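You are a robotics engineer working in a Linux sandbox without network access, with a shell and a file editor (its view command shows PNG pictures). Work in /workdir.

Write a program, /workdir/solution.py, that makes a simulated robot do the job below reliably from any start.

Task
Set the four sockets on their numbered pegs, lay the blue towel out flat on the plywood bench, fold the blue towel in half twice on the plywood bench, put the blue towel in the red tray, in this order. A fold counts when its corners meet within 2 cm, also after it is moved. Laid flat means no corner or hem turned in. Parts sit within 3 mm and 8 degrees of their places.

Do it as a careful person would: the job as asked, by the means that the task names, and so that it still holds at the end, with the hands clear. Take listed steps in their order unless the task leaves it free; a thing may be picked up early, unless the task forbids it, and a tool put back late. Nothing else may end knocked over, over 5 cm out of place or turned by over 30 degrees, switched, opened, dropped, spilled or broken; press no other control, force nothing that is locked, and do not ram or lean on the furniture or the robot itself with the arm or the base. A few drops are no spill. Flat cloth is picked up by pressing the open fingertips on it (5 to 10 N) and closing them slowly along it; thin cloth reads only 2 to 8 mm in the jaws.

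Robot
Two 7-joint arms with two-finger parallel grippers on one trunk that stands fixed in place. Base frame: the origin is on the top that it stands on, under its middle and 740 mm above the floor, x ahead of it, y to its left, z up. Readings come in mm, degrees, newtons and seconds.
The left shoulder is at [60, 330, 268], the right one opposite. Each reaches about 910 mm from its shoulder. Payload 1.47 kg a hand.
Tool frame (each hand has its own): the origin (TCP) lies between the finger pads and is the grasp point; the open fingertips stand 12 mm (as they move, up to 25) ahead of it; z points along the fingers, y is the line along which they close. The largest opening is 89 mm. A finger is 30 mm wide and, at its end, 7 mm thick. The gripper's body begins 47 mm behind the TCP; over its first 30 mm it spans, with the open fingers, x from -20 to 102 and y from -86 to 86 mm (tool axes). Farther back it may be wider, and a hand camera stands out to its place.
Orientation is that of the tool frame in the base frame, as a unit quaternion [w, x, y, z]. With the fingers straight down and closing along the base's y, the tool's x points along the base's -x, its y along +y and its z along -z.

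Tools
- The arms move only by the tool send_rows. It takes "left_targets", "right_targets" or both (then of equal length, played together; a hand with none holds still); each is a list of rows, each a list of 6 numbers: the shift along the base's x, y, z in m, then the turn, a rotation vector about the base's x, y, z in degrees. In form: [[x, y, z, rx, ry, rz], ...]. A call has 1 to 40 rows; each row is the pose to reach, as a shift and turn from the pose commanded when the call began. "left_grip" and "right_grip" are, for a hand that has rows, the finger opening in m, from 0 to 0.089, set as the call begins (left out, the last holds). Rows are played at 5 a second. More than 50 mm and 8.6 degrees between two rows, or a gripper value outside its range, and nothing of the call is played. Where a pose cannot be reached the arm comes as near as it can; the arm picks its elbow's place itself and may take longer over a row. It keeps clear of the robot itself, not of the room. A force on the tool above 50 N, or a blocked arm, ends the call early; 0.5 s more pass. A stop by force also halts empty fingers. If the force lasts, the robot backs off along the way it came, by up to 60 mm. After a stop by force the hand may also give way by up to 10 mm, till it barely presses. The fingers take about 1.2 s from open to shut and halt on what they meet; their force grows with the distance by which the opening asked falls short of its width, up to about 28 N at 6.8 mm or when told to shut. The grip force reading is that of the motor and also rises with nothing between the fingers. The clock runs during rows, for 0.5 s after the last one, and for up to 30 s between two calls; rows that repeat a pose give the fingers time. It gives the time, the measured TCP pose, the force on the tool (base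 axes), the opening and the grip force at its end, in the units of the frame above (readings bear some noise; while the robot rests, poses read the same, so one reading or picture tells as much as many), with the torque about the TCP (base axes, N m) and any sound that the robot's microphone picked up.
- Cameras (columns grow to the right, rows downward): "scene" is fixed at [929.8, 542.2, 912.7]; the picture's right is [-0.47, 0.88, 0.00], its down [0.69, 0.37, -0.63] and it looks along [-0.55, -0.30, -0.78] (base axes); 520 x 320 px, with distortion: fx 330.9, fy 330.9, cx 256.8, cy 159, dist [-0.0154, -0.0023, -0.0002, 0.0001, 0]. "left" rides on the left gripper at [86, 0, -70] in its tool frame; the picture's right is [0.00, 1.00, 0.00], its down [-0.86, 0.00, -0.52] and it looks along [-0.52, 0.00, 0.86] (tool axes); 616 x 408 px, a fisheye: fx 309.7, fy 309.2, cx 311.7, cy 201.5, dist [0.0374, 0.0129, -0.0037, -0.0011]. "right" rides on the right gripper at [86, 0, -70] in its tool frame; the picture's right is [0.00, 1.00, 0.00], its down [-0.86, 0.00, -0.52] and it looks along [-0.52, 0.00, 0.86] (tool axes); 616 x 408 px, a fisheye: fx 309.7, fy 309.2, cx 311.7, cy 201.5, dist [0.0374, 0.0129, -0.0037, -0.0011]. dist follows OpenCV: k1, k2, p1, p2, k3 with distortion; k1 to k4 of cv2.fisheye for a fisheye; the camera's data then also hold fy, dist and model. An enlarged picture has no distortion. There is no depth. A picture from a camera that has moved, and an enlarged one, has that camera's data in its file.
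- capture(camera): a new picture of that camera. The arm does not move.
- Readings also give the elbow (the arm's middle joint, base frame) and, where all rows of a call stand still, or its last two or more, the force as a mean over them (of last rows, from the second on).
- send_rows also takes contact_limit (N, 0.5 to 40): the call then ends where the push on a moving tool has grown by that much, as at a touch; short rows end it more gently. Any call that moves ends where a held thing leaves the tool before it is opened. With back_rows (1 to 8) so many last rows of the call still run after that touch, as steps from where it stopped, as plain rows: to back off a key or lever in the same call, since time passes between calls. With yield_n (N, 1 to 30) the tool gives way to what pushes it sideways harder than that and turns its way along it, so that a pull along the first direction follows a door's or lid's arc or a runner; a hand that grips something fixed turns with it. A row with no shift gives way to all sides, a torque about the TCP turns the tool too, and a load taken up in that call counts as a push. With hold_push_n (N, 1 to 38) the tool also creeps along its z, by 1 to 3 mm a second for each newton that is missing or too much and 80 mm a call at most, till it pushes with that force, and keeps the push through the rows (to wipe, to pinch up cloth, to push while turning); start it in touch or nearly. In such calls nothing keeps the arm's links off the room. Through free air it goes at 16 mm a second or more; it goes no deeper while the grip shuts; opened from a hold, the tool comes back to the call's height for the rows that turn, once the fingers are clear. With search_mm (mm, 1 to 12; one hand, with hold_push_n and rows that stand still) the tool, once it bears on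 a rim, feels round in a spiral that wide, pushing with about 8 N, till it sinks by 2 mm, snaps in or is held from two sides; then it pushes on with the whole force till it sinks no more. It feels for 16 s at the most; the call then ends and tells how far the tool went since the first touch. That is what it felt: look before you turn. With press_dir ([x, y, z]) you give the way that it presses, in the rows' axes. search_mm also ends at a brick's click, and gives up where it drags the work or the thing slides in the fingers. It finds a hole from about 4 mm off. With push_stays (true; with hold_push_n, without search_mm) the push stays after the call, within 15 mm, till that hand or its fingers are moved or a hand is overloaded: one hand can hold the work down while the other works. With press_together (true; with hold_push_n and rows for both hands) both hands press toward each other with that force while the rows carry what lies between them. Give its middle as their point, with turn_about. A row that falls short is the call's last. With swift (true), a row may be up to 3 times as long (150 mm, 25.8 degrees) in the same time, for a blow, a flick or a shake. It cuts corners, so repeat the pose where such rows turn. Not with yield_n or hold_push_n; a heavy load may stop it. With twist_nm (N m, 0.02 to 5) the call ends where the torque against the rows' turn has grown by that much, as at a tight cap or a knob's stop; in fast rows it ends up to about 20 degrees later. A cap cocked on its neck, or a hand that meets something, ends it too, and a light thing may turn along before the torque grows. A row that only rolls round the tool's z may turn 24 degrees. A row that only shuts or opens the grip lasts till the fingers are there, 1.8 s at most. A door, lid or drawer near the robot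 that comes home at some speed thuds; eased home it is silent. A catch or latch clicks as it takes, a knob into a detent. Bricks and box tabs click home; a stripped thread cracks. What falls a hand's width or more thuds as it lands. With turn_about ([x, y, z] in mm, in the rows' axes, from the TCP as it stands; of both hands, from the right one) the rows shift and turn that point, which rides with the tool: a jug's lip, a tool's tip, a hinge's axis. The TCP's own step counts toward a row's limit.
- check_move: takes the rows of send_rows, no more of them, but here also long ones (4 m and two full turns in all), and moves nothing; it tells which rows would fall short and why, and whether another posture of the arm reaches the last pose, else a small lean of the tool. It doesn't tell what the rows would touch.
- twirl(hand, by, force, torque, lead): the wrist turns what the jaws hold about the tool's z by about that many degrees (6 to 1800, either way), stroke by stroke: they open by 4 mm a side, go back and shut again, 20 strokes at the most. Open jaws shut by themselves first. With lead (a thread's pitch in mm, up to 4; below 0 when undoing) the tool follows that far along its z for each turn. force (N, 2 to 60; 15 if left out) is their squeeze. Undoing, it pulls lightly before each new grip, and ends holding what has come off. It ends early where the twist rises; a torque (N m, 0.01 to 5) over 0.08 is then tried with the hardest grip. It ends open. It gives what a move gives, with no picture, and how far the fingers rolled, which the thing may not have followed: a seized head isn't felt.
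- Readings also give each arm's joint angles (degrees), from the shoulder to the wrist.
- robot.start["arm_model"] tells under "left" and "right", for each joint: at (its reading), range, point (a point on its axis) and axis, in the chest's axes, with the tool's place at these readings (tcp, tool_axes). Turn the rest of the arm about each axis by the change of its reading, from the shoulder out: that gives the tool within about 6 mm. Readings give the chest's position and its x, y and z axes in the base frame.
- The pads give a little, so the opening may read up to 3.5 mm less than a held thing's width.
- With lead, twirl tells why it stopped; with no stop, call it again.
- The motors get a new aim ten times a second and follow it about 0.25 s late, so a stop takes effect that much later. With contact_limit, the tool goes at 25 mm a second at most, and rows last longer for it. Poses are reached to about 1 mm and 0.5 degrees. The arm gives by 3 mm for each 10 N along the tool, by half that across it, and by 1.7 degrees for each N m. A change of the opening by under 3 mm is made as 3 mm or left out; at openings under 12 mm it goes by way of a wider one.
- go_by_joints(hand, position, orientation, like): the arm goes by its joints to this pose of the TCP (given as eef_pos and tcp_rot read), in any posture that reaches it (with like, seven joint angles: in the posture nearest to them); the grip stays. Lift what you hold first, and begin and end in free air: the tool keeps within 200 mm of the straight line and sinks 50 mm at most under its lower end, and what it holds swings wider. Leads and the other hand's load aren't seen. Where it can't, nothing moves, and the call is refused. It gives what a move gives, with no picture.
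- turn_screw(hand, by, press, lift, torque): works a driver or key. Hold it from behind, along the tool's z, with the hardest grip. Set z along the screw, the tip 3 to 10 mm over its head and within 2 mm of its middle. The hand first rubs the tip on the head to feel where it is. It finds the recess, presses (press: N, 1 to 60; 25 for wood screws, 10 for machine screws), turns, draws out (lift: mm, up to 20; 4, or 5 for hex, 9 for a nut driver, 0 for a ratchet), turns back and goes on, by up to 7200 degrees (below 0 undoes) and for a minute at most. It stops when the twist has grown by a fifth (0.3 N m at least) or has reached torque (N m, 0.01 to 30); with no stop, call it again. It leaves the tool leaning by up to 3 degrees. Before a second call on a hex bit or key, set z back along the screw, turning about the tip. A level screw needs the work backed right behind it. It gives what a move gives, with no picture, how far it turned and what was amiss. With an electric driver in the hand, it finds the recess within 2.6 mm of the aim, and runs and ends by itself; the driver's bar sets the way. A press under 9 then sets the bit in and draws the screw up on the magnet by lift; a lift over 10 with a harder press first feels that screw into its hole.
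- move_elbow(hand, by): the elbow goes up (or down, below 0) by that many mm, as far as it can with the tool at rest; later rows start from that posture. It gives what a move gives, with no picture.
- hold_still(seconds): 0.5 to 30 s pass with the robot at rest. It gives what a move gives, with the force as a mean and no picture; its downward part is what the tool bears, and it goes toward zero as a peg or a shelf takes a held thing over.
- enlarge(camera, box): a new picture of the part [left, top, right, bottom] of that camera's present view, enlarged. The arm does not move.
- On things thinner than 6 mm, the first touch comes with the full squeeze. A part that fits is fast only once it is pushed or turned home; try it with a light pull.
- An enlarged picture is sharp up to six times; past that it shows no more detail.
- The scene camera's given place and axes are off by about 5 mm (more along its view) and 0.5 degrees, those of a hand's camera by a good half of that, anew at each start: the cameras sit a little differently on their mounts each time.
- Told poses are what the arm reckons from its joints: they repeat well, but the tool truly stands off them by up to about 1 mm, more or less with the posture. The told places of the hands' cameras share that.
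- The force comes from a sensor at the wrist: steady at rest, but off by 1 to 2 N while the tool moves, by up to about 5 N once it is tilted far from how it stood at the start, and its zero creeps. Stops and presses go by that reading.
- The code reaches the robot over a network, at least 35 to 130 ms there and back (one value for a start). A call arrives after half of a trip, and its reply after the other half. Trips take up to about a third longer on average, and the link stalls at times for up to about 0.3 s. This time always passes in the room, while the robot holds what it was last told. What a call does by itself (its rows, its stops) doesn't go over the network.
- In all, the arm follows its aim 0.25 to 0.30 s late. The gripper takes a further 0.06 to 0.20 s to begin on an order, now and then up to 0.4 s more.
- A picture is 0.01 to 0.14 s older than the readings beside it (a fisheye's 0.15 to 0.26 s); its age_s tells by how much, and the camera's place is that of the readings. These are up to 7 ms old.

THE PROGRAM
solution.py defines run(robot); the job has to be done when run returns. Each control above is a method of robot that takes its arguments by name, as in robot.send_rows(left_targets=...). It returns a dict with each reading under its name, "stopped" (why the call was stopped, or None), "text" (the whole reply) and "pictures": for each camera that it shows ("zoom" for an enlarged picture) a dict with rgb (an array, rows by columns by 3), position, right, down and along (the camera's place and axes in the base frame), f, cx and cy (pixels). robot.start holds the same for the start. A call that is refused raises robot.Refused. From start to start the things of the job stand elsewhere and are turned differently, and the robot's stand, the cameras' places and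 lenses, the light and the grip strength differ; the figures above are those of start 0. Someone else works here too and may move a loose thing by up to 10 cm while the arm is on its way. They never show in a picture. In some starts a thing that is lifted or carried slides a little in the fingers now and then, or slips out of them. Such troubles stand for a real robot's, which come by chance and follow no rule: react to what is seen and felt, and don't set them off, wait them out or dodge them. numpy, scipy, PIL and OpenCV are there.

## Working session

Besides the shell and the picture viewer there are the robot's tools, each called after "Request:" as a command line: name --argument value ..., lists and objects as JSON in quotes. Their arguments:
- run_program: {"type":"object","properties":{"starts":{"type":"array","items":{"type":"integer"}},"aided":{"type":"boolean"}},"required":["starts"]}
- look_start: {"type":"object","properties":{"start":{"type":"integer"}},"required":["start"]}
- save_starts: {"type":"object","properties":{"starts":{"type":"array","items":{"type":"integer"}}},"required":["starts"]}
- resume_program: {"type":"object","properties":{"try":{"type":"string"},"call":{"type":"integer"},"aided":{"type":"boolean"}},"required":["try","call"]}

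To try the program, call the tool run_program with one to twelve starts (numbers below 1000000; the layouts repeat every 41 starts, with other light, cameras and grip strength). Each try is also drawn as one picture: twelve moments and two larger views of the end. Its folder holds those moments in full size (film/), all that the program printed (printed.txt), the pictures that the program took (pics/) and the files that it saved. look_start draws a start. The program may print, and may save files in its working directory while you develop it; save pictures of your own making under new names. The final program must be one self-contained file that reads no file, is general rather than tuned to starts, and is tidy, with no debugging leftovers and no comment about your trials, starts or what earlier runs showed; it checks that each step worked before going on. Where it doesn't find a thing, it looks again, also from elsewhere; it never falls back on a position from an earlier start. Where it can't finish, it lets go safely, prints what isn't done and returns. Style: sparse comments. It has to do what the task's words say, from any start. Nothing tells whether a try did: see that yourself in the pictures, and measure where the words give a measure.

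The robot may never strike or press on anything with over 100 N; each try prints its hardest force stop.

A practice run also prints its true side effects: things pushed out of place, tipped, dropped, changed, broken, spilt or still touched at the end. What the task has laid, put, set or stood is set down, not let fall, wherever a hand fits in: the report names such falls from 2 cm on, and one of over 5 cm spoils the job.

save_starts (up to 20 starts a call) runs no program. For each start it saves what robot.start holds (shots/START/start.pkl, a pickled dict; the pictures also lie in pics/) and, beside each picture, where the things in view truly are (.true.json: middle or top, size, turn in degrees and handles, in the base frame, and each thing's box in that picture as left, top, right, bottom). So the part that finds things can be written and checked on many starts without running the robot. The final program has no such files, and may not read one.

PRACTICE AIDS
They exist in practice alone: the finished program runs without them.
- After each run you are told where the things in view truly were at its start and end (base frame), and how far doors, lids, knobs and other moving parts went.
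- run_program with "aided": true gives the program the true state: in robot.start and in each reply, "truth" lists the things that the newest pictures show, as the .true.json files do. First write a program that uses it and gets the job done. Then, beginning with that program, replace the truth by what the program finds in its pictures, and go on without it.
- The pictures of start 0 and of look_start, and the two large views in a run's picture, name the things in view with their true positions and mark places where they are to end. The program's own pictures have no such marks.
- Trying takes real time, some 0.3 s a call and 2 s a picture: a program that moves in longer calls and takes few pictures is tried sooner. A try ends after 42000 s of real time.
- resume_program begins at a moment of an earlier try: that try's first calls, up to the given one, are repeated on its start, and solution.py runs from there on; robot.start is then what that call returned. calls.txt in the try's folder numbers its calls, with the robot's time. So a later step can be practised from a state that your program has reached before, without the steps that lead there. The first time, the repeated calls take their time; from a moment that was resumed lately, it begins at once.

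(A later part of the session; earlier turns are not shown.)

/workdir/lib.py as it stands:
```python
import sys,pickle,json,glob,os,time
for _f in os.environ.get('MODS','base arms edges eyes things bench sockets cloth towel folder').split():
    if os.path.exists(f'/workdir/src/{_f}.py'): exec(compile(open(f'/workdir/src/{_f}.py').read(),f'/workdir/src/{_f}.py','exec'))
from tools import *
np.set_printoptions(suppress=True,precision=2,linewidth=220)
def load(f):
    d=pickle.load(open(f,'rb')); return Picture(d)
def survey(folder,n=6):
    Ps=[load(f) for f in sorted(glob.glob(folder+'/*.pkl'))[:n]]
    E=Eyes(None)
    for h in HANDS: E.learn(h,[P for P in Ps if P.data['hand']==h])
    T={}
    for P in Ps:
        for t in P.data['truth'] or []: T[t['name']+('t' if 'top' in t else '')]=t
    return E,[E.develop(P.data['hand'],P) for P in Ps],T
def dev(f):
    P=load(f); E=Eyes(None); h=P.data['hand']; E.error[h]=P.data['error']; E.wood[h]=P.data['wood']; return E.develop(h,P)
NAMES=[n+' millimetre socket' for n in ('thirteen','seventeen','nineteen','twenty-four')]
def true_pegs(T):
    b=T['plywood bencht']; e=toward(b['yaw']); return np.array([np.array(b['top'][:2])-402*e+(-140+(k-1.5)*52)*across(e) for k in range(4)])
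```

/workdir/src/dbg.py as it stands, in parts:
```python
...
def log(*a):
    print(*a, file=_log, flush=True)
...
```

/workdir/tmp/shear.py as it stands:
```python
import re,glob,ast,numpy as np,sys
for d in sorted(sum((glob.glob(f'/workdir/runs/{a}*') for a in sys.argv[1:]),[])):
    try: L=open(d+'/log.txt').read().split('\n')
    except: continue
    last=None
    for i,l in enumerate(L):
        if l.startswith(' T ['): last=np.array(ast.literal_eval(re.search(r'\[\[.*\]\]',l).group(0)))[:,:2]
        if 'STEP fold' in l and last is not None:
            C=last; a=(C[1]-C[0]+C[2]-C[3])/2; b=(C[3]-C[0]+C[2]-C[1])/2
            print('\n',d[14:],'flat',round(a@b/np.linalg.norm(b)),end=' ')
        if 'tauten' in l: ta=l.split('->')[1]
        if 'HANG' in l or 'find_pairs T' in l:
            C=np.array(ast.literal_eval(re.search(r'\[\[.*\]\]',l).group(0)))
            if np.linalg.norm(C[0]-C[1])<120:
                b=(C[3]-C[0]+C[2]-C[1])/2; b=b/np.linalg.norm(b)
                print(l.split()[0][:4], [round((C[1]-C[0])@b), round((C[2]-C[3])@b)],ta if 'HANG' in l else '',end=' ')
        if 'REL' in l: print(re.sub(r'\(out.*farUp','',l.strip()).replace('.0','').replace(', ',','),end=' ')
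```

Request:
run_program --starts '[45,46,49,51,52,55,64,70,71,80,54,9]' --aided true

```text
start 45: the program ran to its end; ended at 980 s after 584 calls; force stops 0; side effects: none; picture: runs/123_start45/film.png
truly, at the start (base frame, mm): thirteen millimetre socket middle [206.0, 113.0, 19.0], turned -134.0 degrees; seventeen millimetre socket middle [261.0, -33.0, 19.0], turned -46.0 degrees; nineteen millimetre socket middle [329.0, -20.0, 19.0], turned -150.0 degrees; twenty-four millimetre socket middle [84.0, 179.0, 19.0], turned 121.0 degrees; blue towel middle [428.0, 205.0, 19.0], its own corners [[410.0, 175.0, 1.0], [549.0, 215.0, 1.0], [517.0, 263.0, 1.0], [284.0, 240.0, 1.0]], 27% lying open; plywood bench top [318.0, 247.0, 0.0], turned 45.0 degrees; red tray top [557.0, 451.0, 4.0], turned 43.0 degrees; red tray middle [557.0, 451.0, 15.0], turned 43.0 degrees
truly, at the end (base frame, mm): thirteen millimetre socket middle [188.0, -191.0, 31.0], turned -135.0 degrees; seventeen millimetre socket middle [152.0, -154.0, 31.0], turned 45.0 degrees; nineteen millimetre socket middle [115.0, -117.0, 31.0], turned -135.0 degrees; twenty-four millimetre socket middle [78.0, -81.0, 31.0], turned -136.0 degrees; blue towel middle [341.0, 157.0, 2.0], its own corners [[377.0, -108.0, 1.0], [91.0, 236.0, 14.0], [311.0, 425.0, 1.0], [595.0, 74.0, 1.0]], 97% lying open; plywood bench top [318.0, 247.0, 0.0], turned 45.0 degrees; red tray top [557.0, 451.0, 4.0], turned 43.0 degrees; red tray middle [557.0, 451.0, 15.0], turned 43.0 degrees
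TROUBLE late

start 46: the program ran to its end; ended at 507 s after 313 calls; force stops 0; side effects: none; picture: runs/123_start46/film.png
truly, at the start (base frame, mm): thirteen millimetre socket middle [234.0, 83.0, 19.0], turned -156.0 degrees; seventeen millimetre socket middle [320.0, -147.0, 19.0], turned -44.0 degrees; nineteen millimetre socket middle [256.0, -164.0, 19.0], turned 147.0 degrees; twenty-four millimetre socket middle [294.0, -60.0, 19.0], turned 43.0 degrees; blue towel middle [423.0, 107.0, 16.0], its own corners [[388.0, 64.0, 1.0], [523.0, 133.0, 1.0], [485.0, 177.0, 15.0], [301.0, 42.0, 1.0]], 26% lying open; plywood bench top [318.0, 247.0, 0.0], turned 45.0 degrees; red tray top [637.0, 469.0, 4.0], turned 52.0 degrees; red tray middle [637.0, 469.0, 15.0], turned 52.0 degrees
truly, at the end (base frame, mm): thirteen millimetre socket middle [188.0, -190.0, 31.0], turned -134.0 degrees; seventeen millimetre socket middle [152.0, -154.0, 31.0], turned -45.0 degrees; nineteen millimetre socket middle [115.0, -117.0, 31.0], turned -134.0 degrees; twenty-four millimetre socket middle [78.0, -80.0, 31.0], turned 43.0 degrees; blue towel middle [646.0, 488.0, 10.0], its own corners [[513.0, 488.0, 5.0], [525.0, 509.0, 7.0], [512.0, 488.0, 7.0], [523.0, 507.0, 9.0]], 26% lying open; plywood bench top [318.0, 247.0, 0.0], turned 45.0 degrees; red tray top [637.0, 469.0, 4.0], turned 52.0 degrees; red tray middle [637.0, 469.0, 15.0], turned 52.0 degrees

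start 49: the program ran to its end; ended at 1087 s after 749 calls; force stops 0; side effects: none; picture: runs/123_start49/film.png
truly, at the start (base frame, mm): thirteen millimetre socket middle [312.0, -146.0, 19.0], turned -10.0 degrees; seventeen millimetre socket middle [256.0, -12.0, 19.0], turned -64.0 degrees; nineteen millimetre socket middle [203.0, 128.0, 19.0], turned 95.0 degrees; twenty-four millimetre socket middle [286.0, -220.0, 19.0], turned 174.0 degrees; blue towel middle [320.0, 179.0, 17.0], its own corners [[280.0, 120.0, 1.0], [419.0, 197.0, 1.0], [382.0, 243.0, 15.0], [212.0, 154.0, 1.0]], 23% lying open; plywood bench top [318.0, 247.0, 0.0], turned 45.0 degrees; red tray top [605.0, 436.0, 4.0], turned 29.0 degrees; red tray middle [605.0, 436.0, 15.0], turned 29.0 degrees
truly, at the end (base frame, mm): thirteen millimetre socket middle [188.0, -191.0, 31.0], turned -46.0 degrees; seventeen millimetre socket middle [151.0, -155.0, 31.0], turned -45.0 degrees; nineteen millimetre socket middle [115.0, -117.0, 31.0], turned 135.0 degrees; twenty-four millimetre socket middle [77.0, -81.0, 31.0], turned -135.0 degrees; blue towel middle [422.0, -41.0, 8.0], its own corners [[341.0, -159.0, 1.0], [598.0, 161.0, 4.0], [432.0, 87.0, 5.0], [249.0, -193.0, 15.0]], 38% lying open; plywood bench top [318.0, 247.0, 0.0], turned 45.0 degrees; red tray top [605.0, 436.0, 4.0], turned 29.0 degrees; red tray middle [605.0, 436.0, 15.0], turned 29.0 degrees
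TROUBLE late

start 51: the program ran to its end; ended at 917 s after 556 calls; force stops 0; side effects: none; picture: runs/123_start51/film.png
truly, at the start (base frame, mm): thirteen millimetre socket middle [139.0, 19.0, 19.0], turned 157.0 degrees; seventeen millimetre socket middle [64.0, 126.0, 19.0], turned 6.0 degrees; nineteen millimetre socket middle [273.0, -126.0, 19.0], turned 126.0 degrees; twenty-four millimetre socket middle [337.0, -115.0, 19.0], turned 113.0 degrees; blue towel middle [420.0, 186.0, 16.0], its own corners [[364.0, 170.0, 1.0], [507.0, 144.0, 1.0], [501.0, 208.0, 21.0], [283.0, 204.0, 2.0]], 25% lying open; plywood bench top [318.0, 247.0, 0.0], turned 45.0 degrees; red tray top [544.0, 427.0, 4.0], turned 58.0 degrees; red tray middle [544.0, 427.0, 15.0], turned 58.0 degrees
truly, at the end (base frame, mm): thirteen millimetre socket middle [189.0, -191.0, 31.0], turned 135.0 degrees; seventeen millimetre socket middle [152.0, -154.0, 31.0], turned 46.0 degrees; nineteen millimetre socket middle [115.0, -117.0, 31.0], turned 136.0 degrees; twenty-four millimetre socket middle [78.0, -81.0, 31.0], turned 134.0 degrees; blue towel middle [305.0, -69.0, 4.0], its own corners [[293.0, -198.0, 5.0], [291.0, -199.0, 4.0], [293.0, -195.0, 8.0], [293.0, -197.0, 7.0]], 26% lying open; plywood bench top [318.0, 247.0, 0.0], turned 45.0 degrees; red tray top [544.0, 427.0, 4.0], turned 58.0 degrees
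TROUBLE late

start 52: the program ran to its end; ended at 952 s after 573 calls; force stops 0; side effects: none; picture: runs/123_start52/film.png
truly, at the start (base frame, mm): thirteen millimetre socket middle [188.0, 129.0, 19.0], turned 5.0 degrees; seventeen millimetre socket middle [175.0, -18.0, 19.0], turned -33.0 degrees; nineteen millimetre socket middle [374.0, -71.0, 19.0], turned -9.0 degrees; twenty-four millimetre socket middle [327.0, -28.0, 19.0], turned 173.0 degrees; blue towel middle [378.0, 203.0, 16.0], its own corners [[336.0, 171.0, 1.0], [485.0, 219.0, 1.0], [446.0, 275.0, 27.0], [248.0, 153.0, 1.0]], 25% lying open; plywood bench top [318.0, 247.0, 0.0], turned 45.0 degrees; red tray top [673.0, 523.0, 4.0], turned 28.0 degrees; red tray middle [673.0, 523.0, 15.0], turned 28.0 degrees
truly, at the end (base frame, mm): thirteen millimetre socket middle [189.0, -191.0, 31.0], turned 45.0 degrees; seventeen millimetre socket middle [152.0, -154.0, 31.0], turned -45.0 degrees; nineteen millimetre socket middle [114.0, -117.0, 31.0], turned 44.0 degrees; twenty-four millimetre socket middle [78.0, -80.0, 31.0], turned -135.0 degrees; blue towel middle [394.0, 76.0, 3.0], its own corners [[357.0, -187.0, 2.0], [616.0, 174.0, 3.0], [452.0, 337.0, 1.0], [143.0, 5.0, 1.0]], 91% lying open; plywood bench top [318.0, 247.0, 0.0], turned 45.0 degrees; red tray top [673.0, 523.0, 4.0], turned 28.0 degrees; red tray middle [673.0, 523.0, 15.0], turned 28.0 degrees
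TROUBLE late

start 55: the program ran to its end; ended at 931 s after 582 calls; force stops 0; side effects: none; picture: runs/123_start55/film.png
truly, at the start (base frame, mm): thirteen millimetre socket middle [90.0, 134.0, 19.0], turned 127.0 degrees; seventeen millimetre socket middle [275.0, -70.0, 19.0], turned -131.0 degrees; nineteen millimetre socket middle [252.0, -143.0, 19.0], turned 142.0 degrees; twenty-four millimetre socket middle [233.0, 24.0, 19.0], turned 109.0 degrees; blue towel middle [422.0, 105.0, 16.0], its own corners [[363.0, 70.0, 1.0], [525.0, 89.0, 1.0], [504.0, 141.0, 20.0], [260.0, 86.0, 1.0]], 26% lying open; plywood bench top [318.0, 247.0, 0.0], turned 45.0 degrees; red tray top [636.0, 456.0, 4.0], turned 31.0 degrees; red tray middle [636.0, 456.0, 15.0], turned 31.0 degrees
truly, at the end (base frame, mm): thirteen millimetre socket middle [189.0, -191.0, 31.0], turned -136.0 degrees; seventeen millimetre socket middle [152.0, -154.0, 31.0], turned -135.0 degrees; nineteen millimetre socket middle [115.0, -117.0, 31.0], turned -135.0 degrees; twenty-four millimetre socket middle [78.0, -80.0, 31.0], turned 135.0 degrees; blue towel middle [354.0, 170.0, 1.0], its own corners [[337.0, 438.0, 1.0], [608.0, 78.0, 1.0], [381.0, -95.0, 4.0], [102.0, 260.0, 1.0]], 98% lying open; plywood bench top [318.0, 247.0, 0.0], turned 45.0 degrees; red tray top [636.0, 456.0, 4.0], turned 31.0 degrees; red tray middle [636.0, 456.0, 15.0], turned 31.0 degrees
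TROUBLE late

start 64: the program ran to its end; ended at 606 s after 378 calls; force stops 0; side effects: none; picture: runs/123_start64/film.png
truly, at the start (base frame, mm): thirteen millimetre socket middle [208.0, -118.0, 19.0], turned -111.0 degrees; seventeen millimetre socket middle [349.0, -188.0, 19.0], turned 175.0 degrees; nineteen millimetre socket middle [124.0, 86.0, 19.0], turned 55.0 degrees; twenty-four millimetre socket middle [268.0, -139.0, 19.0], turned 83.0 degrees; blue towel middle [347.0, 130.0, 17.0], its own corners [[301.0, 80.0, 1.0], [458.0, 134.0, 1.0], [419.0, 188.0, 31.0], [195.0, 91.0, 1.0]], 26% lying open; plywood bench top [318.0, 247.0, 0.0], turned 45.0 degrees; red tray top [616.0, 507.0, 4.0], turned 67.0 degrees
truly, at the end (base frame, mm): thirteen millimetre socket middle [189.0, -191.0, 31.0], turned -135.0 degrees; seventeen millimetre socket middle [151.0, -154.0, 31.0], turned -134.0 degrees; nineteen millimetre socket middle [115.0, -117.0, 31.0], turned 134.0 degrees; twenty-four millimetre socket middle [78.0, -80.0, 31.0], turned 135.0 degrees; blue towel middle [616.0, 517.0, 8.0], its own corners [[489.0, 486.0, 8.0], [486.0, 490.0, 5.0], [491.0, 497.0, 12.0], [490.0, 499.0, 12.0]], 26% lying open; plywood bench top [318.0, 247.0, 0.0], turned 45.0 degrees; red tray top [616.0, 507.0, 4.0], turned 67.0 degrees; red tray middle [616.0, 507.0, 15.0], turned 67.0 degrees

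start 70: the program ran to its end; ended at 1009 s after 705 calls; force stops 0; side effects: none; picture: runs/123_start70/film.png
truly, at the start (base frame, mm): thirteen millimetre socket middle [234.0, -141.0, 19.0], turned 15.0 degrees; seventeen millimetre socket middle [313.0, -140.0, 19.0], turned 87.0 degrees; nineteen millimetre socket middle [246.0, 29.0, 19.0], turned 100.0 degrees; twenty-four millimetre socket middle [148.0, 95.0, 19.0], turned -99.0 degrees; blue towel middle [420.0, 159.0, 15.0], its own corners [[389.0, 111.0, 2.0], [514.0, 191.0, 1.0], [470.0, 232.0, 20.0], [305.0, 77.0, 1.0]], 27% lying open; plywood bench top [318.0, 247.0, 0.0], turned 45.0 degrees; red tray top [705.0, 463.0, 4.0], turned 49.0 degrees
truly, at the end (base frame, mm): thirteen millimetre socket middle [188.0, -191.0, 31.0], turned 45.0 degrees; seventeen millimetre socket middle [151.0, -154.0, 31.0], turned 136.0 degrees; nineteen millimetre socket middle [115.0, -117.0, 31.0], turned 135.0 degrees; twenty-four millimetre socket middle [78.0, -80.0, 31.0], turned -136.0 degrees; blue towel middle [362.0, 174.0, 2.0], its own corners [[402.0, -82.0, 2.0], [103.0, 249.0, 6.0], [313.0, 426.0, 6.0], [601.0, 98.0, 10.0]], 97% lying open; plywood bench top [318.0, 247.0, 0.0], turned 45.0 degrees; red tray top [705.0, 463.0, 4.0], turned 49.0 degrees; red tray middle [705.0, 463.0, 15.0], turned 49.0 degrees
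TROUBLE late

start 71: the program ran to its end; ended at 1070 s after 698 calls; force stops 0; side effects: none; picture: runs/123_start71/film.png
truly, at the start (base frame, mm): thirteen millimetre socket middle [77.0, -64.0, 19.0], turned 177.0 degrees; seventeen millimetre socket middle [326.0, -19.0, 19.0], turned 171.0 degrees; nineteen millimetre socket middle [406.0, -64.0, 19.0], turned -34.0 degrees; twenty-four millimetre socket middle [449.0, -269.0, 19.0], turned 143.0 degrees; blue towel middle [256.0, 136.0, 17.0], its own corners [[257.0, 70.0, 1.0], [326.0, 219.0, 1.0], [264.0, 226.0, 28.0], [223.0, -33.0, 1.0]], 26% lying open; plywood bench top [150.0, 100.0, 0.0], turned 90.0 degrees; red tray top [312.0, 412.0, 4.0], turned 91.0 degrees; red tray middle [312.0, 412.0, 15.0], turned 91.0 degrees
truly, at the end (base frame, mm): thirteen millimetre socket middle [368.0, -302.0, 31.0], turned -178.0 degrees; seventeen millimetre socket middle [316.0, -302.0, 31.0], turned 179.0 degrees; nineteen millimetre socket middle [264.0, -302.0, 31.0], turned -90.0 degrees; twenty-four millimetre socket middle [212.0, -302.0, 31.0], turned 179.0 degrees; blue towel middle [310.0, -14.0, 2.0], its own corners [[171.0, 213.0, 2.0], [169.0, -229.0, 1.0], [448.0, -246.0, 1.0], [462.0, 197.0, 3.0]], 96% lying open; plywood bench top [150.0, 100.0, 0.0], turned 90.0 degrees; red tray top [312.0, 412.0, 4.0], turned 91.0 degrees; red tray middle [312.0, 412.0, 15.0], turned 91.0 degrees
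TROUBLE late

start 80: the program ran to its end; ended at 967 s after 590 calls; force stops 0; side effects: none; picture: runs/123_start80/film.png
truly, at the start (base frame, mm): thirteen millimetre socket middle [317.0, -8.0, 19.0], turned 165.0 degrees; seventeen millimetre socket middle [213.0, -48.0, 19.0], turned 64.0 degrees; nineteen millimetre socket middle [114.0, 192.0, 19.0], turned -125.0 degrees; twenty-four millimetre socket middle [67.0, 138.0, 19.0], turned 51.0 degrees; blue towel middle [441.0, 116.0, 16.0], its own corners [[399.0, 68.0, 1.0], [551.0, 133.0, 1.0], [506.0, 176.0, 20.0], [305.0, 89.0, 1.0]], 26% lying open; plywood bench top [318.0, 247.0, 0.0], turned 45.0 degrees; red tray top [674.0, 466.0, 4.0], turned 68.0 degrees; red tray middle [674.0, 466.0, 15.0], turned 68.0 degrees
truly, at the end (base frame, mm): thirteen millimetre socket middle [188.0, -191.0, 31.0], turned 134.0 degrees; seventeen millimetre socket middle [151.0, -154.0, 31.0], turned 45.0 degrees; nineteen millimetre socket middle [115.0, -117.0, 31.0], turned -46.0 degrees; twenty-four millimetre socket middle [78.0, -80.0, 31.0], turned 136.0 degrees; blue towel middle [347.0, 165.0, 1.0], its own corners [[96.0, 266.0, 4.0], [359.0, -97.0, 10.0], [598.0, 66.0, 1.0], [339.0, 431.0, 3.0]], 98% lying open; plywood bench top [318.0, 247.0, 0.0], turned 45.0 degrees; red tray top [674.0, 466.0, 4.0], turned 68.0 degrees; red tray middle [674.0, 466.0, 15.0], turned 68.0 degrees
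TROUBLE late

start 54: the program ran to its end; ended at 994 s after 618 calls; force stops 0; side effects: none; picture: runs/123_start54/film.png
truly, at the start (base frame, mm): thirteen millimetre socket middle [444.0, -233.0, 19.0], turned 101.0 degrees; seventeen millimetre socket middle [431.0, -165.0, 19.0], turned -53.0 degrees; nineteen millimetre socket middle [367.0, -175.0, 19.0], turned -102.0 degrees; twenty-four millimetre socket middle [262.0, -132.0, 19.0], turned -151.0 degrees; blue towel middle [294.0, 134.0, 15.0], its own corners [[261.0, 77.0, 2.0], [385.0, 172.0, 1.0], [333.0, 204.0, 15.0], [176.0, 36.0, 1.0]], 25% lying open; plywood bench top [150.0, 100.0, 0.0], turned 90.0 degrees; red tray top [254.0, 539.0, 4.0], turned 78.0 degrees
truly, at the end (base frame, mm): thirteen millimetre socket middle [368.0, -302.0, 31.0], turned 90.0 degrees; seventeen millimetre socket middle [316.0, -302.0, 31.0], turned -92.0 degrees; nineteen millimetre socket middle [265.0, -301.0, 31.0], turned -90.0 degrees; twenty-four millimetre socket middle [212.0, -302.0, 31.0], turned 179.0 degrees; blue towel middle [359.0, 41.0, 3.0], its own corners [[275.0, 261.0, 1.0], [207.0, -179.0, 2.0], [501.0, -189.0, 1.0], [480.0, 261.0, 1.0]], 91% lying open; plywood bench top [150.0, 100.0, 0.0], turned 90.0 degrees; red tray top [254.0, 539.0, 4.0], turned 78.0 degrees; red tray middle [254.0, 539.0, 15.0], turned 78.0 degrees
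TROUBLE late

start 9: the program ran to its end; ended at 1042 s after 677 calls; force stops 0; side effects: none; picture: runs/123_start9/film.png
truly, at the start (base frame, mm): thirteen millimetre socket middle [237.0, -56.0, 19.0], turned 88.0 degrees; seventeen millimetre socket middle [283.0, -187.0, 19.0], turned -114.0 degrees; nineteen millimetre socket middle [133.0, 98.0, 19.0], turned -15.0 degrees; twenty-four millimetre socket middle [13.0, 152.0, 19.0], turned -4.0 degrees; blue towel middle [344.0, 145.0, 18.0], its own corners [[311.0, 124.0, 1.0], [454.0, 149.0, 1.0], [416.0, 209.0, 19.0], [205.0, 139.0, 1.0]], 24% lying open; plywood bench top [318.0, 247.0, 0.0], turned 45.0 degrees; red tray top [648.0, 537.0, 4.0], turned 30.0 degrees; red tray middle [648.0, 537.0, 15.0], turned 30.0 degrees
truly, at the end (base frame, mm): thirteen millimetre socket middle [188.0, -191.0, 31.0], turned 44.0 degrees; seventeen millimetre socket middle [151.0, -154.0, 31.0], turned -46.0 degrees; nineteen millimetre socket middle [115.0, -117.0, 31.0], turned 44.0 degrees; twenty-four millimetre socket middle [78.0, -81.0, 31.0], turned 47.0 degrees; blue towel middle [360.0, 185.0, 2.0], its own corners [[392.0, -76.0, 9.0], [109.0, 277.0, 2.0], [332.0, 445.0, 4.0], [617.0, 102.0, 1.0]], 96% lying open; plywood bench top [318.0, 247.0, 0.0], turned 45.0 degrees; red tray top [648.0, 537.0, 4.0], turned 30.0 degrees; red tray middle [648.0, 537.0, 15.0], turned 30.0 degrees
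TROUBLE late
```

```bash
cd /workdir; python3 sum.py 123; python3 tmp/shear.py 123 | sed -E 's/(REL  [^R]*)\1+/\1/g'
```

```text
123_start45 S@208 #34:26% GM M unpinch #54:98%/f1.1 flatten #56:98%/f0.6 fold !a move was cut short: left hand out of reach, ap! #59:98%/f0.7 fold #63:25%/m6/g[16,19,19,18,7,4] stow #67:26%/m6/g[21,19,12,29,8,10] GM M unpinch !end late! END 980.3
123_start46 S@137 #27:25% GM unpinch #40:97%/f0.7 fold #44:26%/m6/g[22,13,7,29,8,17] stow #48:26%/m5/g[24,22,22,25,2,3] DONE END 507.0
123_start49 S@118 #27:22% GM M unpinch #43:96%/f3.4 spread unpinch #46:98%/f2.1 flatten #48:98%/f2.0 flatten #50:98%/f2.0 flatten #52:98%/f2.2 spread unpinch #55:99%/f2.3 flatten #57:99%/f2.1 flatten #59:99%/f2.4 flatten !T is out of reach! #60:99%/f2.2 spread unpinch #63:99%/f1.7 flatten #65:99%/f2.2 flatten #67:99%/f2.4 flatten !T is out of reach! #68:99%/f2.2 spread unpinch #71:98%/f1.8 flatten #73:98%/f2.3 flatten #75:98%/f2.2 flatten #77:98%/f1.7 GM M unpinch !end late! END 1086.7
123_start51 S@180 #30:24% GM M M unpinch #57:94%/f3.9 spread !T slipped! GM !T slipped! GM unpinch #76:93%/f2.6 flatten #78:98%/f0.6 fold !end late! END 917.1
123_start52 S@127 #27:24% GM unpinch #40:97%/f0.7 fold #44:26%/m10/g[5,36,35,25,27,31] GM unpinch #54:85% spread !T slipped! GM M unpinch #69:93%/f3.0 spread !T slipped! GM unpinch !end late! END 951.5
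123_start54 S@117 #27:25% GM M unpinch #44:54% GM M unpinch #61:91%/f2.7 flatten #63:92%/f2.7 flatten #65:93%/f2.5 flatten #67:94%/f2.5 spread !T slipped! GM M M unpinch !end late! END 994.4
123_start55 S@204 #30:25% GM M unpinch #53:97%/f0.7 fold #57:26%/m6/g[11,19,30,12,16,20] GM unpinch #71:74% spread !T slipped! GM unpinch !end late! END 931.0
123_start64 S@140 #30:25% !a move was cut short: right hand out of reach, a! #32:25% GM M unpinch #46:96%/f1.3 flatten #48:99%/f0.6 fold #52:25%/m7/g[16,7,10,19,7,16] stow #56:25%/m4/g[6,2,14,11,12,12] DONE END 605.7
123_start70 S@116 #27:26% GM M unpinch #44:96%/f3.0 spread unpinch #47:94%/f1.5 flatten #49:94%/f1.5 flatten #51:95%/f1.3 fold !there is no room for T! #54:18% Gcatch !no corner was caught! #65:17% Gcatch !no corner was caught! #76:32% Gcatch !no corner was caught! #87:21% GM unpinch !end late! END 1008.7
123_start71 S@132 #27:26% GM M M unpinch #54:65% GM M unpinch #74:95%/f2.5 flatten #76:95%/f0.9 fold #80:26%/m10/g[10,35,37,20,27,29] GM M M unpinch !end late! END 1070.1
123_start80 S@141 #27:25% GM M M M unpinch #55:93%/f2.8 flatten #57:95%/f0.6 fold #61:25%/m8/g[34,2,18,24,20,24] stow !the corners were missed! #65:24%/m13/g[28,3,18,24,21,25] stow #69:25%/m10/g[27,2,12,18,13,20] GM unpinch !end late! END 967.4
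123_start9 S@213 #37:24% GM !T slipped! GM !T slipped! GM M unpinch #77:87%/f5.2 spread unpinch #80:98%/f1.5 flatten #82:98%/f0.6 fold #86:26%/m5/g[7,13,22,20,15,23] GM unpinch !end late! END 1041.7

 123_start45 flat 19 
 123_start45 flat 19 HANG [7, 12]  267.50 find [14, 16]  REL once near [[4,24],[-10,13]] far [[-3,-1],[11,-1]] REL  [[-7,4],[15,-2],[-11,0],[3,-2]] MAX 34 REL  [[-9,2],[10,-1],[-9,0],[7,-2]] MAX 19 REL  [[-7,2],[7,-2],[-7,1],[7,-1]] MAX 20 REL  [[6,-6],[-3,5],[4,-6],[-8,7]] MAX 21 REL  [[7,-12],[-4,4],[3,-5],[-7,13]] MAX 29 
 123_start46 flat 22 HANG [17, 7]  268.13 find [22, 14]  REL once near [[-2,15],[-23,9]] far [[-3,-1],[10,-2]] REL  [[-5,4],[21,0],[-14,-1],[-2,-4]] MAX 38 REL  [[-5,2],[17,-2],[-12,1],[0,-1]] MAX 29 REL  [[-5,1],[12,-2],[-11,2],[4,-1]] MAX 29 REL  [[6,-5],[-6,10],[4,-8],[-4,3]] MAX 26 REL  [[6,-9],[-6,11],[6,-10],[-6,8]] MAX 25 
 123_start51 flat -13 HANG [2, -6]  256.10 find [-1, -1]  REL once near [[-6,12],[-7,14]] far [[-4,0],[-3,-0]] REL  [[6,-2],[2,4],[-5,-1],[-3,-1]] MAX 24 REL  [[1,0],[1,2],[-2,-1],[0,-1]] MAX 6 
 123_start52 flat 18 HANG [-13, -14]  266.91 find [-7, -7]  REL once near [[-2,13],[-9,13]] far [[-10,32],[-1,-2]] REL  [[12,0],[14,2],[-17,17],[-9,-19]] MAX 41 REL  [[10,1],[14,0],[-16,17],[-7,-18]] MAX 36 
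 123_start55 flat 17 HANG [5, 15]  270.88 find [12, 19]  REL once near [[-4,14],[-22,10]] far [[-3,-1],[9,-3]] REL  [[-4,12],[19,0],[-13,-4],[-3,-8]] MAX 37 REL  [[0,7],[16,-3],[-13,-1],[-3,-4]] MAX 30 
 123_start64 flat 9 HANG [6, 11]  261.27 find [7, 6]  REL once near [[-4,14],[-13,26]] far [[-3,-1],[4,-3]] REL  [[0,-5],[11,9],[-9,-1],[-2,-3]] MAX 28 REL  [[-5,1],[8,6],[-4,-2],[2,-5]] MAX 19 REL  [[-7,2],[6,5],[-2,-2],[2,-5]] MAX 16 REL  [[4,-6],[5,6],[-2,-1],[-7,1]] MAX 16 REL  [[5,-5],[0,-4],[-2,4],[-4,5]] MAX 14 
 123_start70 flat 29 HANG [9, 28]  272.00 
 123_start71 flat 26 HANG [-9, -5]  254.77 find [-11, -9]  REL once near [[-16,17],[-27,17]] far [[-17,34],[-6,1]] REL  [[12,0],[21,3],[-22,16],[-11,-18]] MAX 49 REL  [[6,-1],[15,0],[-16,17],[-5,-16]] MAX 37 
 123_start80 flat 27 HANG [-10, -5]  264.79 find [-4, -2]  REL once near [[-10,18],[-12,18]] far [[-11,34],[-5,1]] REL  [[11,-2],[9,3],[-13,16],[-7,-17]] MAX 37 REL  [[6,-1],[6,0],[-10,17],[-2,-16]] MAX 34 REL  [[7,-3],[8,-2],[-11,13],[-3,-7]] MAX 28 REL  [[5,-3],[5,-3],[-9,18],[0,-12]] MAX 31 REL  [[-2,2],[0,1],[17,2],[-14,-5]] MAX 32 REL  [[-3,3],[-2,2],[16,-1],[-11,-4]] MAX 27 
 123_start9 flat 1 HANG [-3, 7]  262.31 find [-2, 4]  REL once near [[-15,17],[-21,24]] far [[-3,6],[-4,-0]] REL  [[12,-2],[8,8],[-9,0],[-11,-6]] MAX 30 REL  [[3,9],[10,1],[-6,-2],[-7,-8]] MAX 23 
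```

```bash
cd /workdir; cat > tmp/mid.py <<'E'
import re,glob,ast,numpy as np,sys
np.set_printoptions(suppress=True)
for d in sorted(sum((glob.glob(f'/workdir/runs/{a}*') for a in sys.argv[1:]),[])):
    L=open(d+'/log.txt').read().split('\n'); last=None; P={}; diag='?'; infold=False
    for i,l in enumerate(L):
        if ' T [' in l:
            C=np.array(ast.literal_eval(re.search(r'\[\[.*\]\]',l).group(0)))
            if l.startswith(' T ['): last=C
            if 'PEEK' in l and not infold: diag='02' if np.linalg.norm(C[0]-C[2])>np.linalg.norm(C[1]-C[3]) else '13'
        if 'STEP' in l: infold='fold' in l
        if 'STEP spread' in l: diag+='s'
        m=re.search(r"\{'left': 0, 'right': 0\}  (.) t [\d.]+ \[([^\]]*)\].* w ([\d.]+)",l)
        if m: P[m.group(1)]=np.array(m.group(2).split(),float)[:2],m.group(3)
        m=re.search(r"contact_limit': 4\} (.) t [\d.]+ \[([^\]]*)\]",l)
        if m: P[m.group(1)+'0']=np.array(m.group(2).split(),float)[:2]
        if 'HANG' in l and infold:
            s=''
            for h in 'lr':
                p,w=P[h]; a,b=min(((0,1),(3,2)),key=lambda k:np.linalg.norm((last[k[0],:2]+last[k[1],:2])/2-p)); e=(last[b]-last[a])[:2]; n=np.linalg.norm(e); e=e/n
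                mid=(last[a,:2]+last[b,:2])/2
                s+=f" | {h} {a}{b} len {n:.0f} off {(P[h+'0']-mid)@e:5.1f} {(p-mid)@e:5.1f} w {w} dz {C[b,2]-C[a,2]:3d}"
            A=(last[1]-last[0]+last[2]-last[3])[:2]/2; B=(last[3]-last[0]+last[2]-last[1])[:2]/2
            print(d[14:].ljust(12),diag.ljust(5),f"{A@B/np.linalg.norm(B):4.0f}",s)
E
python3 tmp/mid.py 107 119 123
```

```text
107_start1   02      23  | l 01 len 453 off   7.7   8.4 w 2.1 dz  20 | r 32 len 447 off  -3.9  -4.4 w 2.5 dz  -1
107_start13  02s     22  | l 32 len 445 off  -5.3  -6.0 w 2.3 dz  -6 | r 01 len 451 off   7.1   7.7 w 2.3 dz   2
107_start2   02      11  | l 32 len 457 off  -3.5  -2.3 w 2.5 dz   1 | r 01 len 441 off   3.3   2.0 w 2.5 dz   4
107_start21  02      31  | l 01 len 449 off   7.4   7.5 w 2.4 dz   0 | r 32 len 443 off  -7.9  -5.8 w 2.4 dz  -8
119_start0   02s     12  | l 01 len 455 off  -1.2  -0.0 w 2.4 dz  -1 | r 32 len 449 off  -1.9   0.2 w 2.4 dz   1
119_start1   02      21  | l 01 len 452 off   1.2  -0.3 w 2.5 dz   2 | r 32 len 445 off  -3.6  -2.6 w 2.5 dz  -3
119_start12  02      16  | l 01 len 448 off   3.5   3.3 w 2.0 dz   2 | r 32 len 453 off  -0.8  -0.8 w 2.3 dz   0
119_start12  13      -7  | l 01 len 448 off   2.1   2.8 w 2.3 dz  -2 | r 32 len 452 off   2.4   2.3 w 2.3 dz   2
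119_start13  02      11  | l 32 len 448 off  -2.6  -2.8 w 2.3 dz  -2 | r 01 len 452 off  -2.2  -2.1 w 2.3 dz  -2
119_start17  02      12  | l 32 len 450 off   2.5   1.9 w 2.5 dz   1 | r 01 len 452 off   5.3   5.2 w 2.5 dz   5
119_start20  02      10  | l 32 len 449 off  -6.0  -5.3 w 0.9 dz  -1 | r 01 len 455 off  -1.4  -1.2 w 2.4 dz  -1
119_start21  02s     11  | l 01 len 455 off   1.2   2.3 w 2.4 dz   1 | r 32 len 440 off  -3.4  -3.5 w 2.4 dz  -1
119_start26  02s     28  | l 01 len 451 off   3.7   3.8 w 2.4 dz   2 | r 32 len 438 off -10.0  -9.5 w 2.4 dz -14
119_start3   02      23  | l 32 len 452 off  -3.1  -1.5 w 2.2 dz  -3 | r 01 len 442 off   6.7   6.2 w 2.2 dz   8
119_start6   02      11  | l 01 len 449 off  -2.1  -1.9 w 2.4 dz   1 | r 32 len 451 off  -0.9  -2.4 w 2.4 dz  -1
119_start9   13      11  | l 32 len 452 off  -5.1  -5.6 w 2.3 dz  -3 | r 01 len 432 off   4.5   4.2 w 2.3 dz -13
123_start45  02      19  | l 32 len 444 off  -1.4  -2.1 w 2.4 dz  -1 | r 01 len 449 off   7.1   6.7 w 5.4 dz   5
123_start46  02      22  | l 01 len 441 off   5.6   5.5 w 2.5 dz   5 | r 32 len 450 off  -2.3  -1.5 w 2.5 dz   0
123_start51  13     -13  | l 32 len 450 off   4.6   3.3 w 2.4 dz   4 | r 01 len 452 off  -4.0  -2.7 w 2.4 dz   1
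123_start52  02      18  | l 01 len 454 off  -0.1   0.2 w 2.5 dz   4 | r 32 len 443 off  -8.4  -7.4 w 2.5 dz -33
123_start55  02      17  | l 32 len 441 off  -7.4  -7.3 w 2.4 dz  -4 | r 01 len 451 off   2.6   1.4 w 2.4 dz  -2
123_start64  02       9  | l 01 len 453 off   2.7   1.9 w 2.4 dz   1 | r 32 len 453 off   0.8   1.7 w 2.4 dz   1
123_start70  02s     29  | l 01 len 453 off   8.3   7.8 w 1.7 dz   2 | r 32 len 440 off  -8.2  -8.0 w 2.3 dz  -3
123_start71  02      26  | l 32 len 443 off -11.5 -11.5 w 2.4 dz -35 | r 01 len 448 off   3.5   4.1 w 2.4 dz  -1
123_start80  02      27  | l 32 len 444 off  -2.5  -1.4 w 2.5 dz   2 | r 01 len 449 off   8.6   8.5 w 2.5 dz  32
123_start9   13s      1  | l 32 len 453 off  -1.8  -1.7 w 2.3 dz   2 | r 01 len 451 off  -2.1  -1.4 w 2.3 dz  -4
```

```bash
cd /workdir; for s in 51 52 54 55; do echo == $s; grep -B14 "TROUBLE in spread" runs/123_start$s/log.txt | grep -E ": 0\}|2.2\}|HANG|: 6" | sed -E 's/ q \[.*//; s/HALT stopped in row ([0-9]+).*contact_limit/T\1/; s/, .press_dir.: \[0, 0, -1\]//' | cut -c1-150; done; echo; grep -h -A14 "STEP spread" runs/123_start{49,9,70}/log.txt | grep ": 0\}" | sed -E 's/.* w /w /; s/ q .*//' | tr '\n' ' '
```

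```text
== 51
    {'left': 6, 'right': 6} {'hold_push_n': 7} l t 553.8 [421.9 244.9  27.3] [-10.   0.   0.] F [-0.7  0.1  7.9] w 4.8 0.2
    {'left': 6, 'right': 6} {'hold_push_n': 7} r t 553.8 [152.1 -37.3  26.2] [98. -0. -0.] F [-0.2  0.6  4.8] w 5.2 0.3
    {'left': 0, 'right': 0}  l t 555.2 [421.7 244.8  27.4] [-10.   0.   0.] F [-0.1 -0.8  4.2] w 1.9 28.3
    {'left': 0, 'right': 0}  r t 555.2 [152.2 -38.4  27.6] [98. -0. -0.] F [0.5 0.6 0.8] w 1.6 28.0
   T1': 2.2} l t 559.8 [423.  248.5 330.5] [-10.  -0.   0.] F [-0.2  0.2 -0.6] w 1.9 28.0
   T1': 2.2} r t 559.8 [148.6 -42.2 333.1] [98.  0.  0.] F [-0.2  0.1  0.1] w 0.0 21.8
     {'contact_limit': 2.2} l t 561.3 [439.2 262.9 334. ] [-10.   0.   0.] F [-0.3  0.  -0.5] w 1.9 28.1
     {'contact_limit': 2.2} r t 561.3 [135.6 -55.5 333.7] [98.  0.  0.] F [-0.2  0.4  0. ] w 0.0 22.1
== 52
    {'left': 6, 'right': 6} {'hold_push_n': 7} l t 610.7 [139.1 203.8  28.6] [-90.  -0.  24.] F [-1.3 -0.6 10.4] w 6.1 0.0
    {'left': 6, 'right': 6} {'hold_push_n': 7} r t 610.7 [443.5 -34.4  26.4] [ 6. -0.  0.] F [-0.4 -0.3  6.9] w 6.1 1.7
    {'left': 0, 'right': 0}  l t 612.1 [138.9 203.5  28.6] [-90.  -0.  24.] F [ 3.1 -1.8  1.8] w 1.5 26.9
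    {'left': 0, 'right': 0}  r t 612.1 [441.6 -32.9  26.6] [ 6. -0.  0.] F [-1.6  2.4  4.8] w 2.5 27.9
   T1': 2.2} l t 616.8 [135.5 218.4 331.2] [-90.   0.   0.] F [-0.6  0.  -0.7] w 0.0 17.0
   T1': 2.2} r t 616.8 [446.2 -37.6 330.5] [ 6.  0. -0.] F [ 0.6 -0.7 -0.2] w 2.1 27.0
     {'contact_limit': 2.2} l t 618.3 [120.4 227.7 334.3] [-90.   0.   0.] F [-0.6 -0.2 -0.6] w 0.0 16.3
     {'contact_limit': 2.2} r t 618.3 [461.5 -49.7 334. ] [6. 0. 0.] F [ 0.4 -0.2 -0.1] w 2.1 26.8
    {'left': 6, 'right': 6} {'hold_push_n': 7} l t 845.8 [453.2 298.3  25.8] [ 1. -0.  0.] F [-1.7  0.1  8.4] w 6.1 0.1
    {'left': 6, 'right': 6} {'hold_push_n': 7} r t 845.8 [182.3  14.4  26.6] [94.  0.  0.] F [0.8 0.6 6.2] w 6.1 1.1
    {'left': 0, 'right': 0}  l t 847.3 [452.1 298.9  26. ] [ 1. -0.  0.] F [-0.6  0.   2.5] w 1.5 27.0
    {'left': 0, 'right': 0}  r t 847.3 [182.8  14.2  26.6] [94.  0.  0.] F [1.6 1.2 3.7] w 2.5 28.2
   T1': 2.2} l t 851.8 [453.1 300.9 331.8] [2. 0. 0.] F [ 0.3  0.5 -0.6] w 0.0 17.5
   T1': 2.2} r t 851.8 [180.3  10.9 330.5] [94. -0. -0.] F [ 0.6  0.  -0.3] w 2.5 28.2
     {'contact_limit': 2.2} l t 853.4 [470.2 316.  333.4] [1. 0. 0.] F [ 0.1  0.3 -1.4] w 0.0 17.8
     {'contact_limit': 2.2} r t 853.4 [166.3  -2.4 333.7] [94.  0.  0.] F [ 0.7 -0.1 -0.6] w 2.5 27.3
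== 54
    {'left': 6, 'right': 6} {'hold_push_n': 7} l t 721.1 [420.9 234.6  26.2] [-41.   0.   0.] F [-0.7  0.1  9.2] w 5.6 2.0
    {'left': 6, 'right': 6} {'hold_push_n': 7} r t 721.1 [ 426.9 -154.7   26.5] [47.  0. -0.] F [ 0.7 -1.   7.4] w 5.1 0.9
    {'left': 0, 'right': 0}  l t 722.6 [420.5 235.2  26.4] [-41.   0.   0.] F [0.8 0.9 4.5] w 1.9 28.1
    {'left': 0, 'right': 0}  r t 722.6 [ 426.1 -154.7   26.4] [47.  0. -0.] F [ 0.4 -0.2  2.9] w 1.3 27.8
   T1': 2.2} l t 727.1 [419.3 241.5 330.7] [-41.  -0.  -0.] F [-0.1  0.5 -0.1] w 1.9 28.1
   T1': 2.2} r t 727.1 [ 425.1 -160.7  331.4] [47. -0. -0.] F [-0.1 -0.1 -0.2] w 0.0 21.1
     {'contact_limit': 2.2} l t 728.5 [420.6 260.6 333.8] [-41.   0.   0.] F [-0.3 -0.1 -0.2] w 1.9 27.7
     {'contact_limit': 2.2} r t 728.5 [ 428.3 -179.9  333.3] [47.  0.  0.] F [ 0.1 -0.1 -0.6] w 0.0 21.3
== 55
    {'left': 6, 'right': 6} {'hold_push_n': 7} l t 773.2 [305.  339.2  26.9] [42. -0.  0.] F [0.5 0.9 6.1] w 6.0 0.5
    {'left': 6, 'right': 6} {'hold_push_n': 7} r t 773.2 [290.8 -48.2  26. ] [130.   0.   0.] F [0.5 0.1 8.4] w 5.6 0.0
    {'left': 0, 'right': 0}  l t 774.6 [304.6 339.2  27. ] [42. -0.  0.] F [ 0.3 -0.4  0.3] w 1.6 26.2
    {'left': 0, 'right': 0}  r t 774.6 [290.1 -49.   26.2] [130.   0.   0.] F [0.3 0.6 2.7] w 2.0 28.1
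   T1': 2.2} l t 778.9 [304.4 340.7 331.8] [42. -0. -0.] F [ 0.2 -1.6 -0.2] w 1.6 26.1
   T1': 2.2} r t 778.9 [289.5 -50.2 331.3] [130.  -0.   0.] F [-0.2  2.  -0.5] w 2.0 27.7
   HANG T [[289, 359, 304], [272, -66, 296], [333, -84, 70], [332, 357, 65]] 0.19 318.0 01,23,03,12,02,13: [425, 441, 243, 235, 503, 486]

w 2.2 28.3 w 2.2 27.5 w 2.5 28.0 w 0.0 20.4 w 2.5 27.9 w 0.0 17.1 w 2.5 28.1 w 0.0 18.7 w 0.0 19.8 w 2.3 23.7 w 0.8 27.6 w 2.1 13.4 
```

```bash
cd /workdir; cat > tmp/lev.py <<'E'
import re,glob,ast,numpy as np,sys
out=[]
for d in sorted(sum((glob.glob(f'/workdir/runs/{a}*') for a in sys.argv[1:]),[])):
    L=open(d+'/log.txt').read().split('\n'); hist=[]; infold=False
    for i,l in enumerate(L):
        if 'STEP' in l: infold='fold' in l
        if '] level' in l: lev=float(l.split('->')[1])
        if ' T [' in l:
            C=np.array(ast.literal_eval(re.search(r'\[\[.*\]\]',l).group(0))); a,b=np.linalg.norm(C[0]-C[2]),np.linalg.norm(C[1]-C[3])
            if 'PEEK' in l and not infold: hist.append(f"{'+' if a>b else '-'}{lev:.0f}/{max(a,b):.0f}")
            if l.startswith(' T [') and float(l.split(']]')[1].split()[0])>0.94: hist.append(f"[{a:.0f} {b:.0f}]")
    print(d[14:].replace('start',''),*hist[:9])
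E
python3 tmp/lev.py 107 119 123; H=300 K=1 python3 looks.py 4 123_49:43,46,55,68 123_54:61,67 123_70:47,51
```

```text
Traceback (most recent call last):
  File "/workdir/tmp/lev.py", line 10, in <module>
    if 'PEEK' in l and not infold: hist.append(f"{'+' if a>b else '-'}{lev:.0f}/{max(a,b):.0f}")
                                                                       ^^^
NameError: name 'lev' is not defined. Did you mean: 'len'?
```

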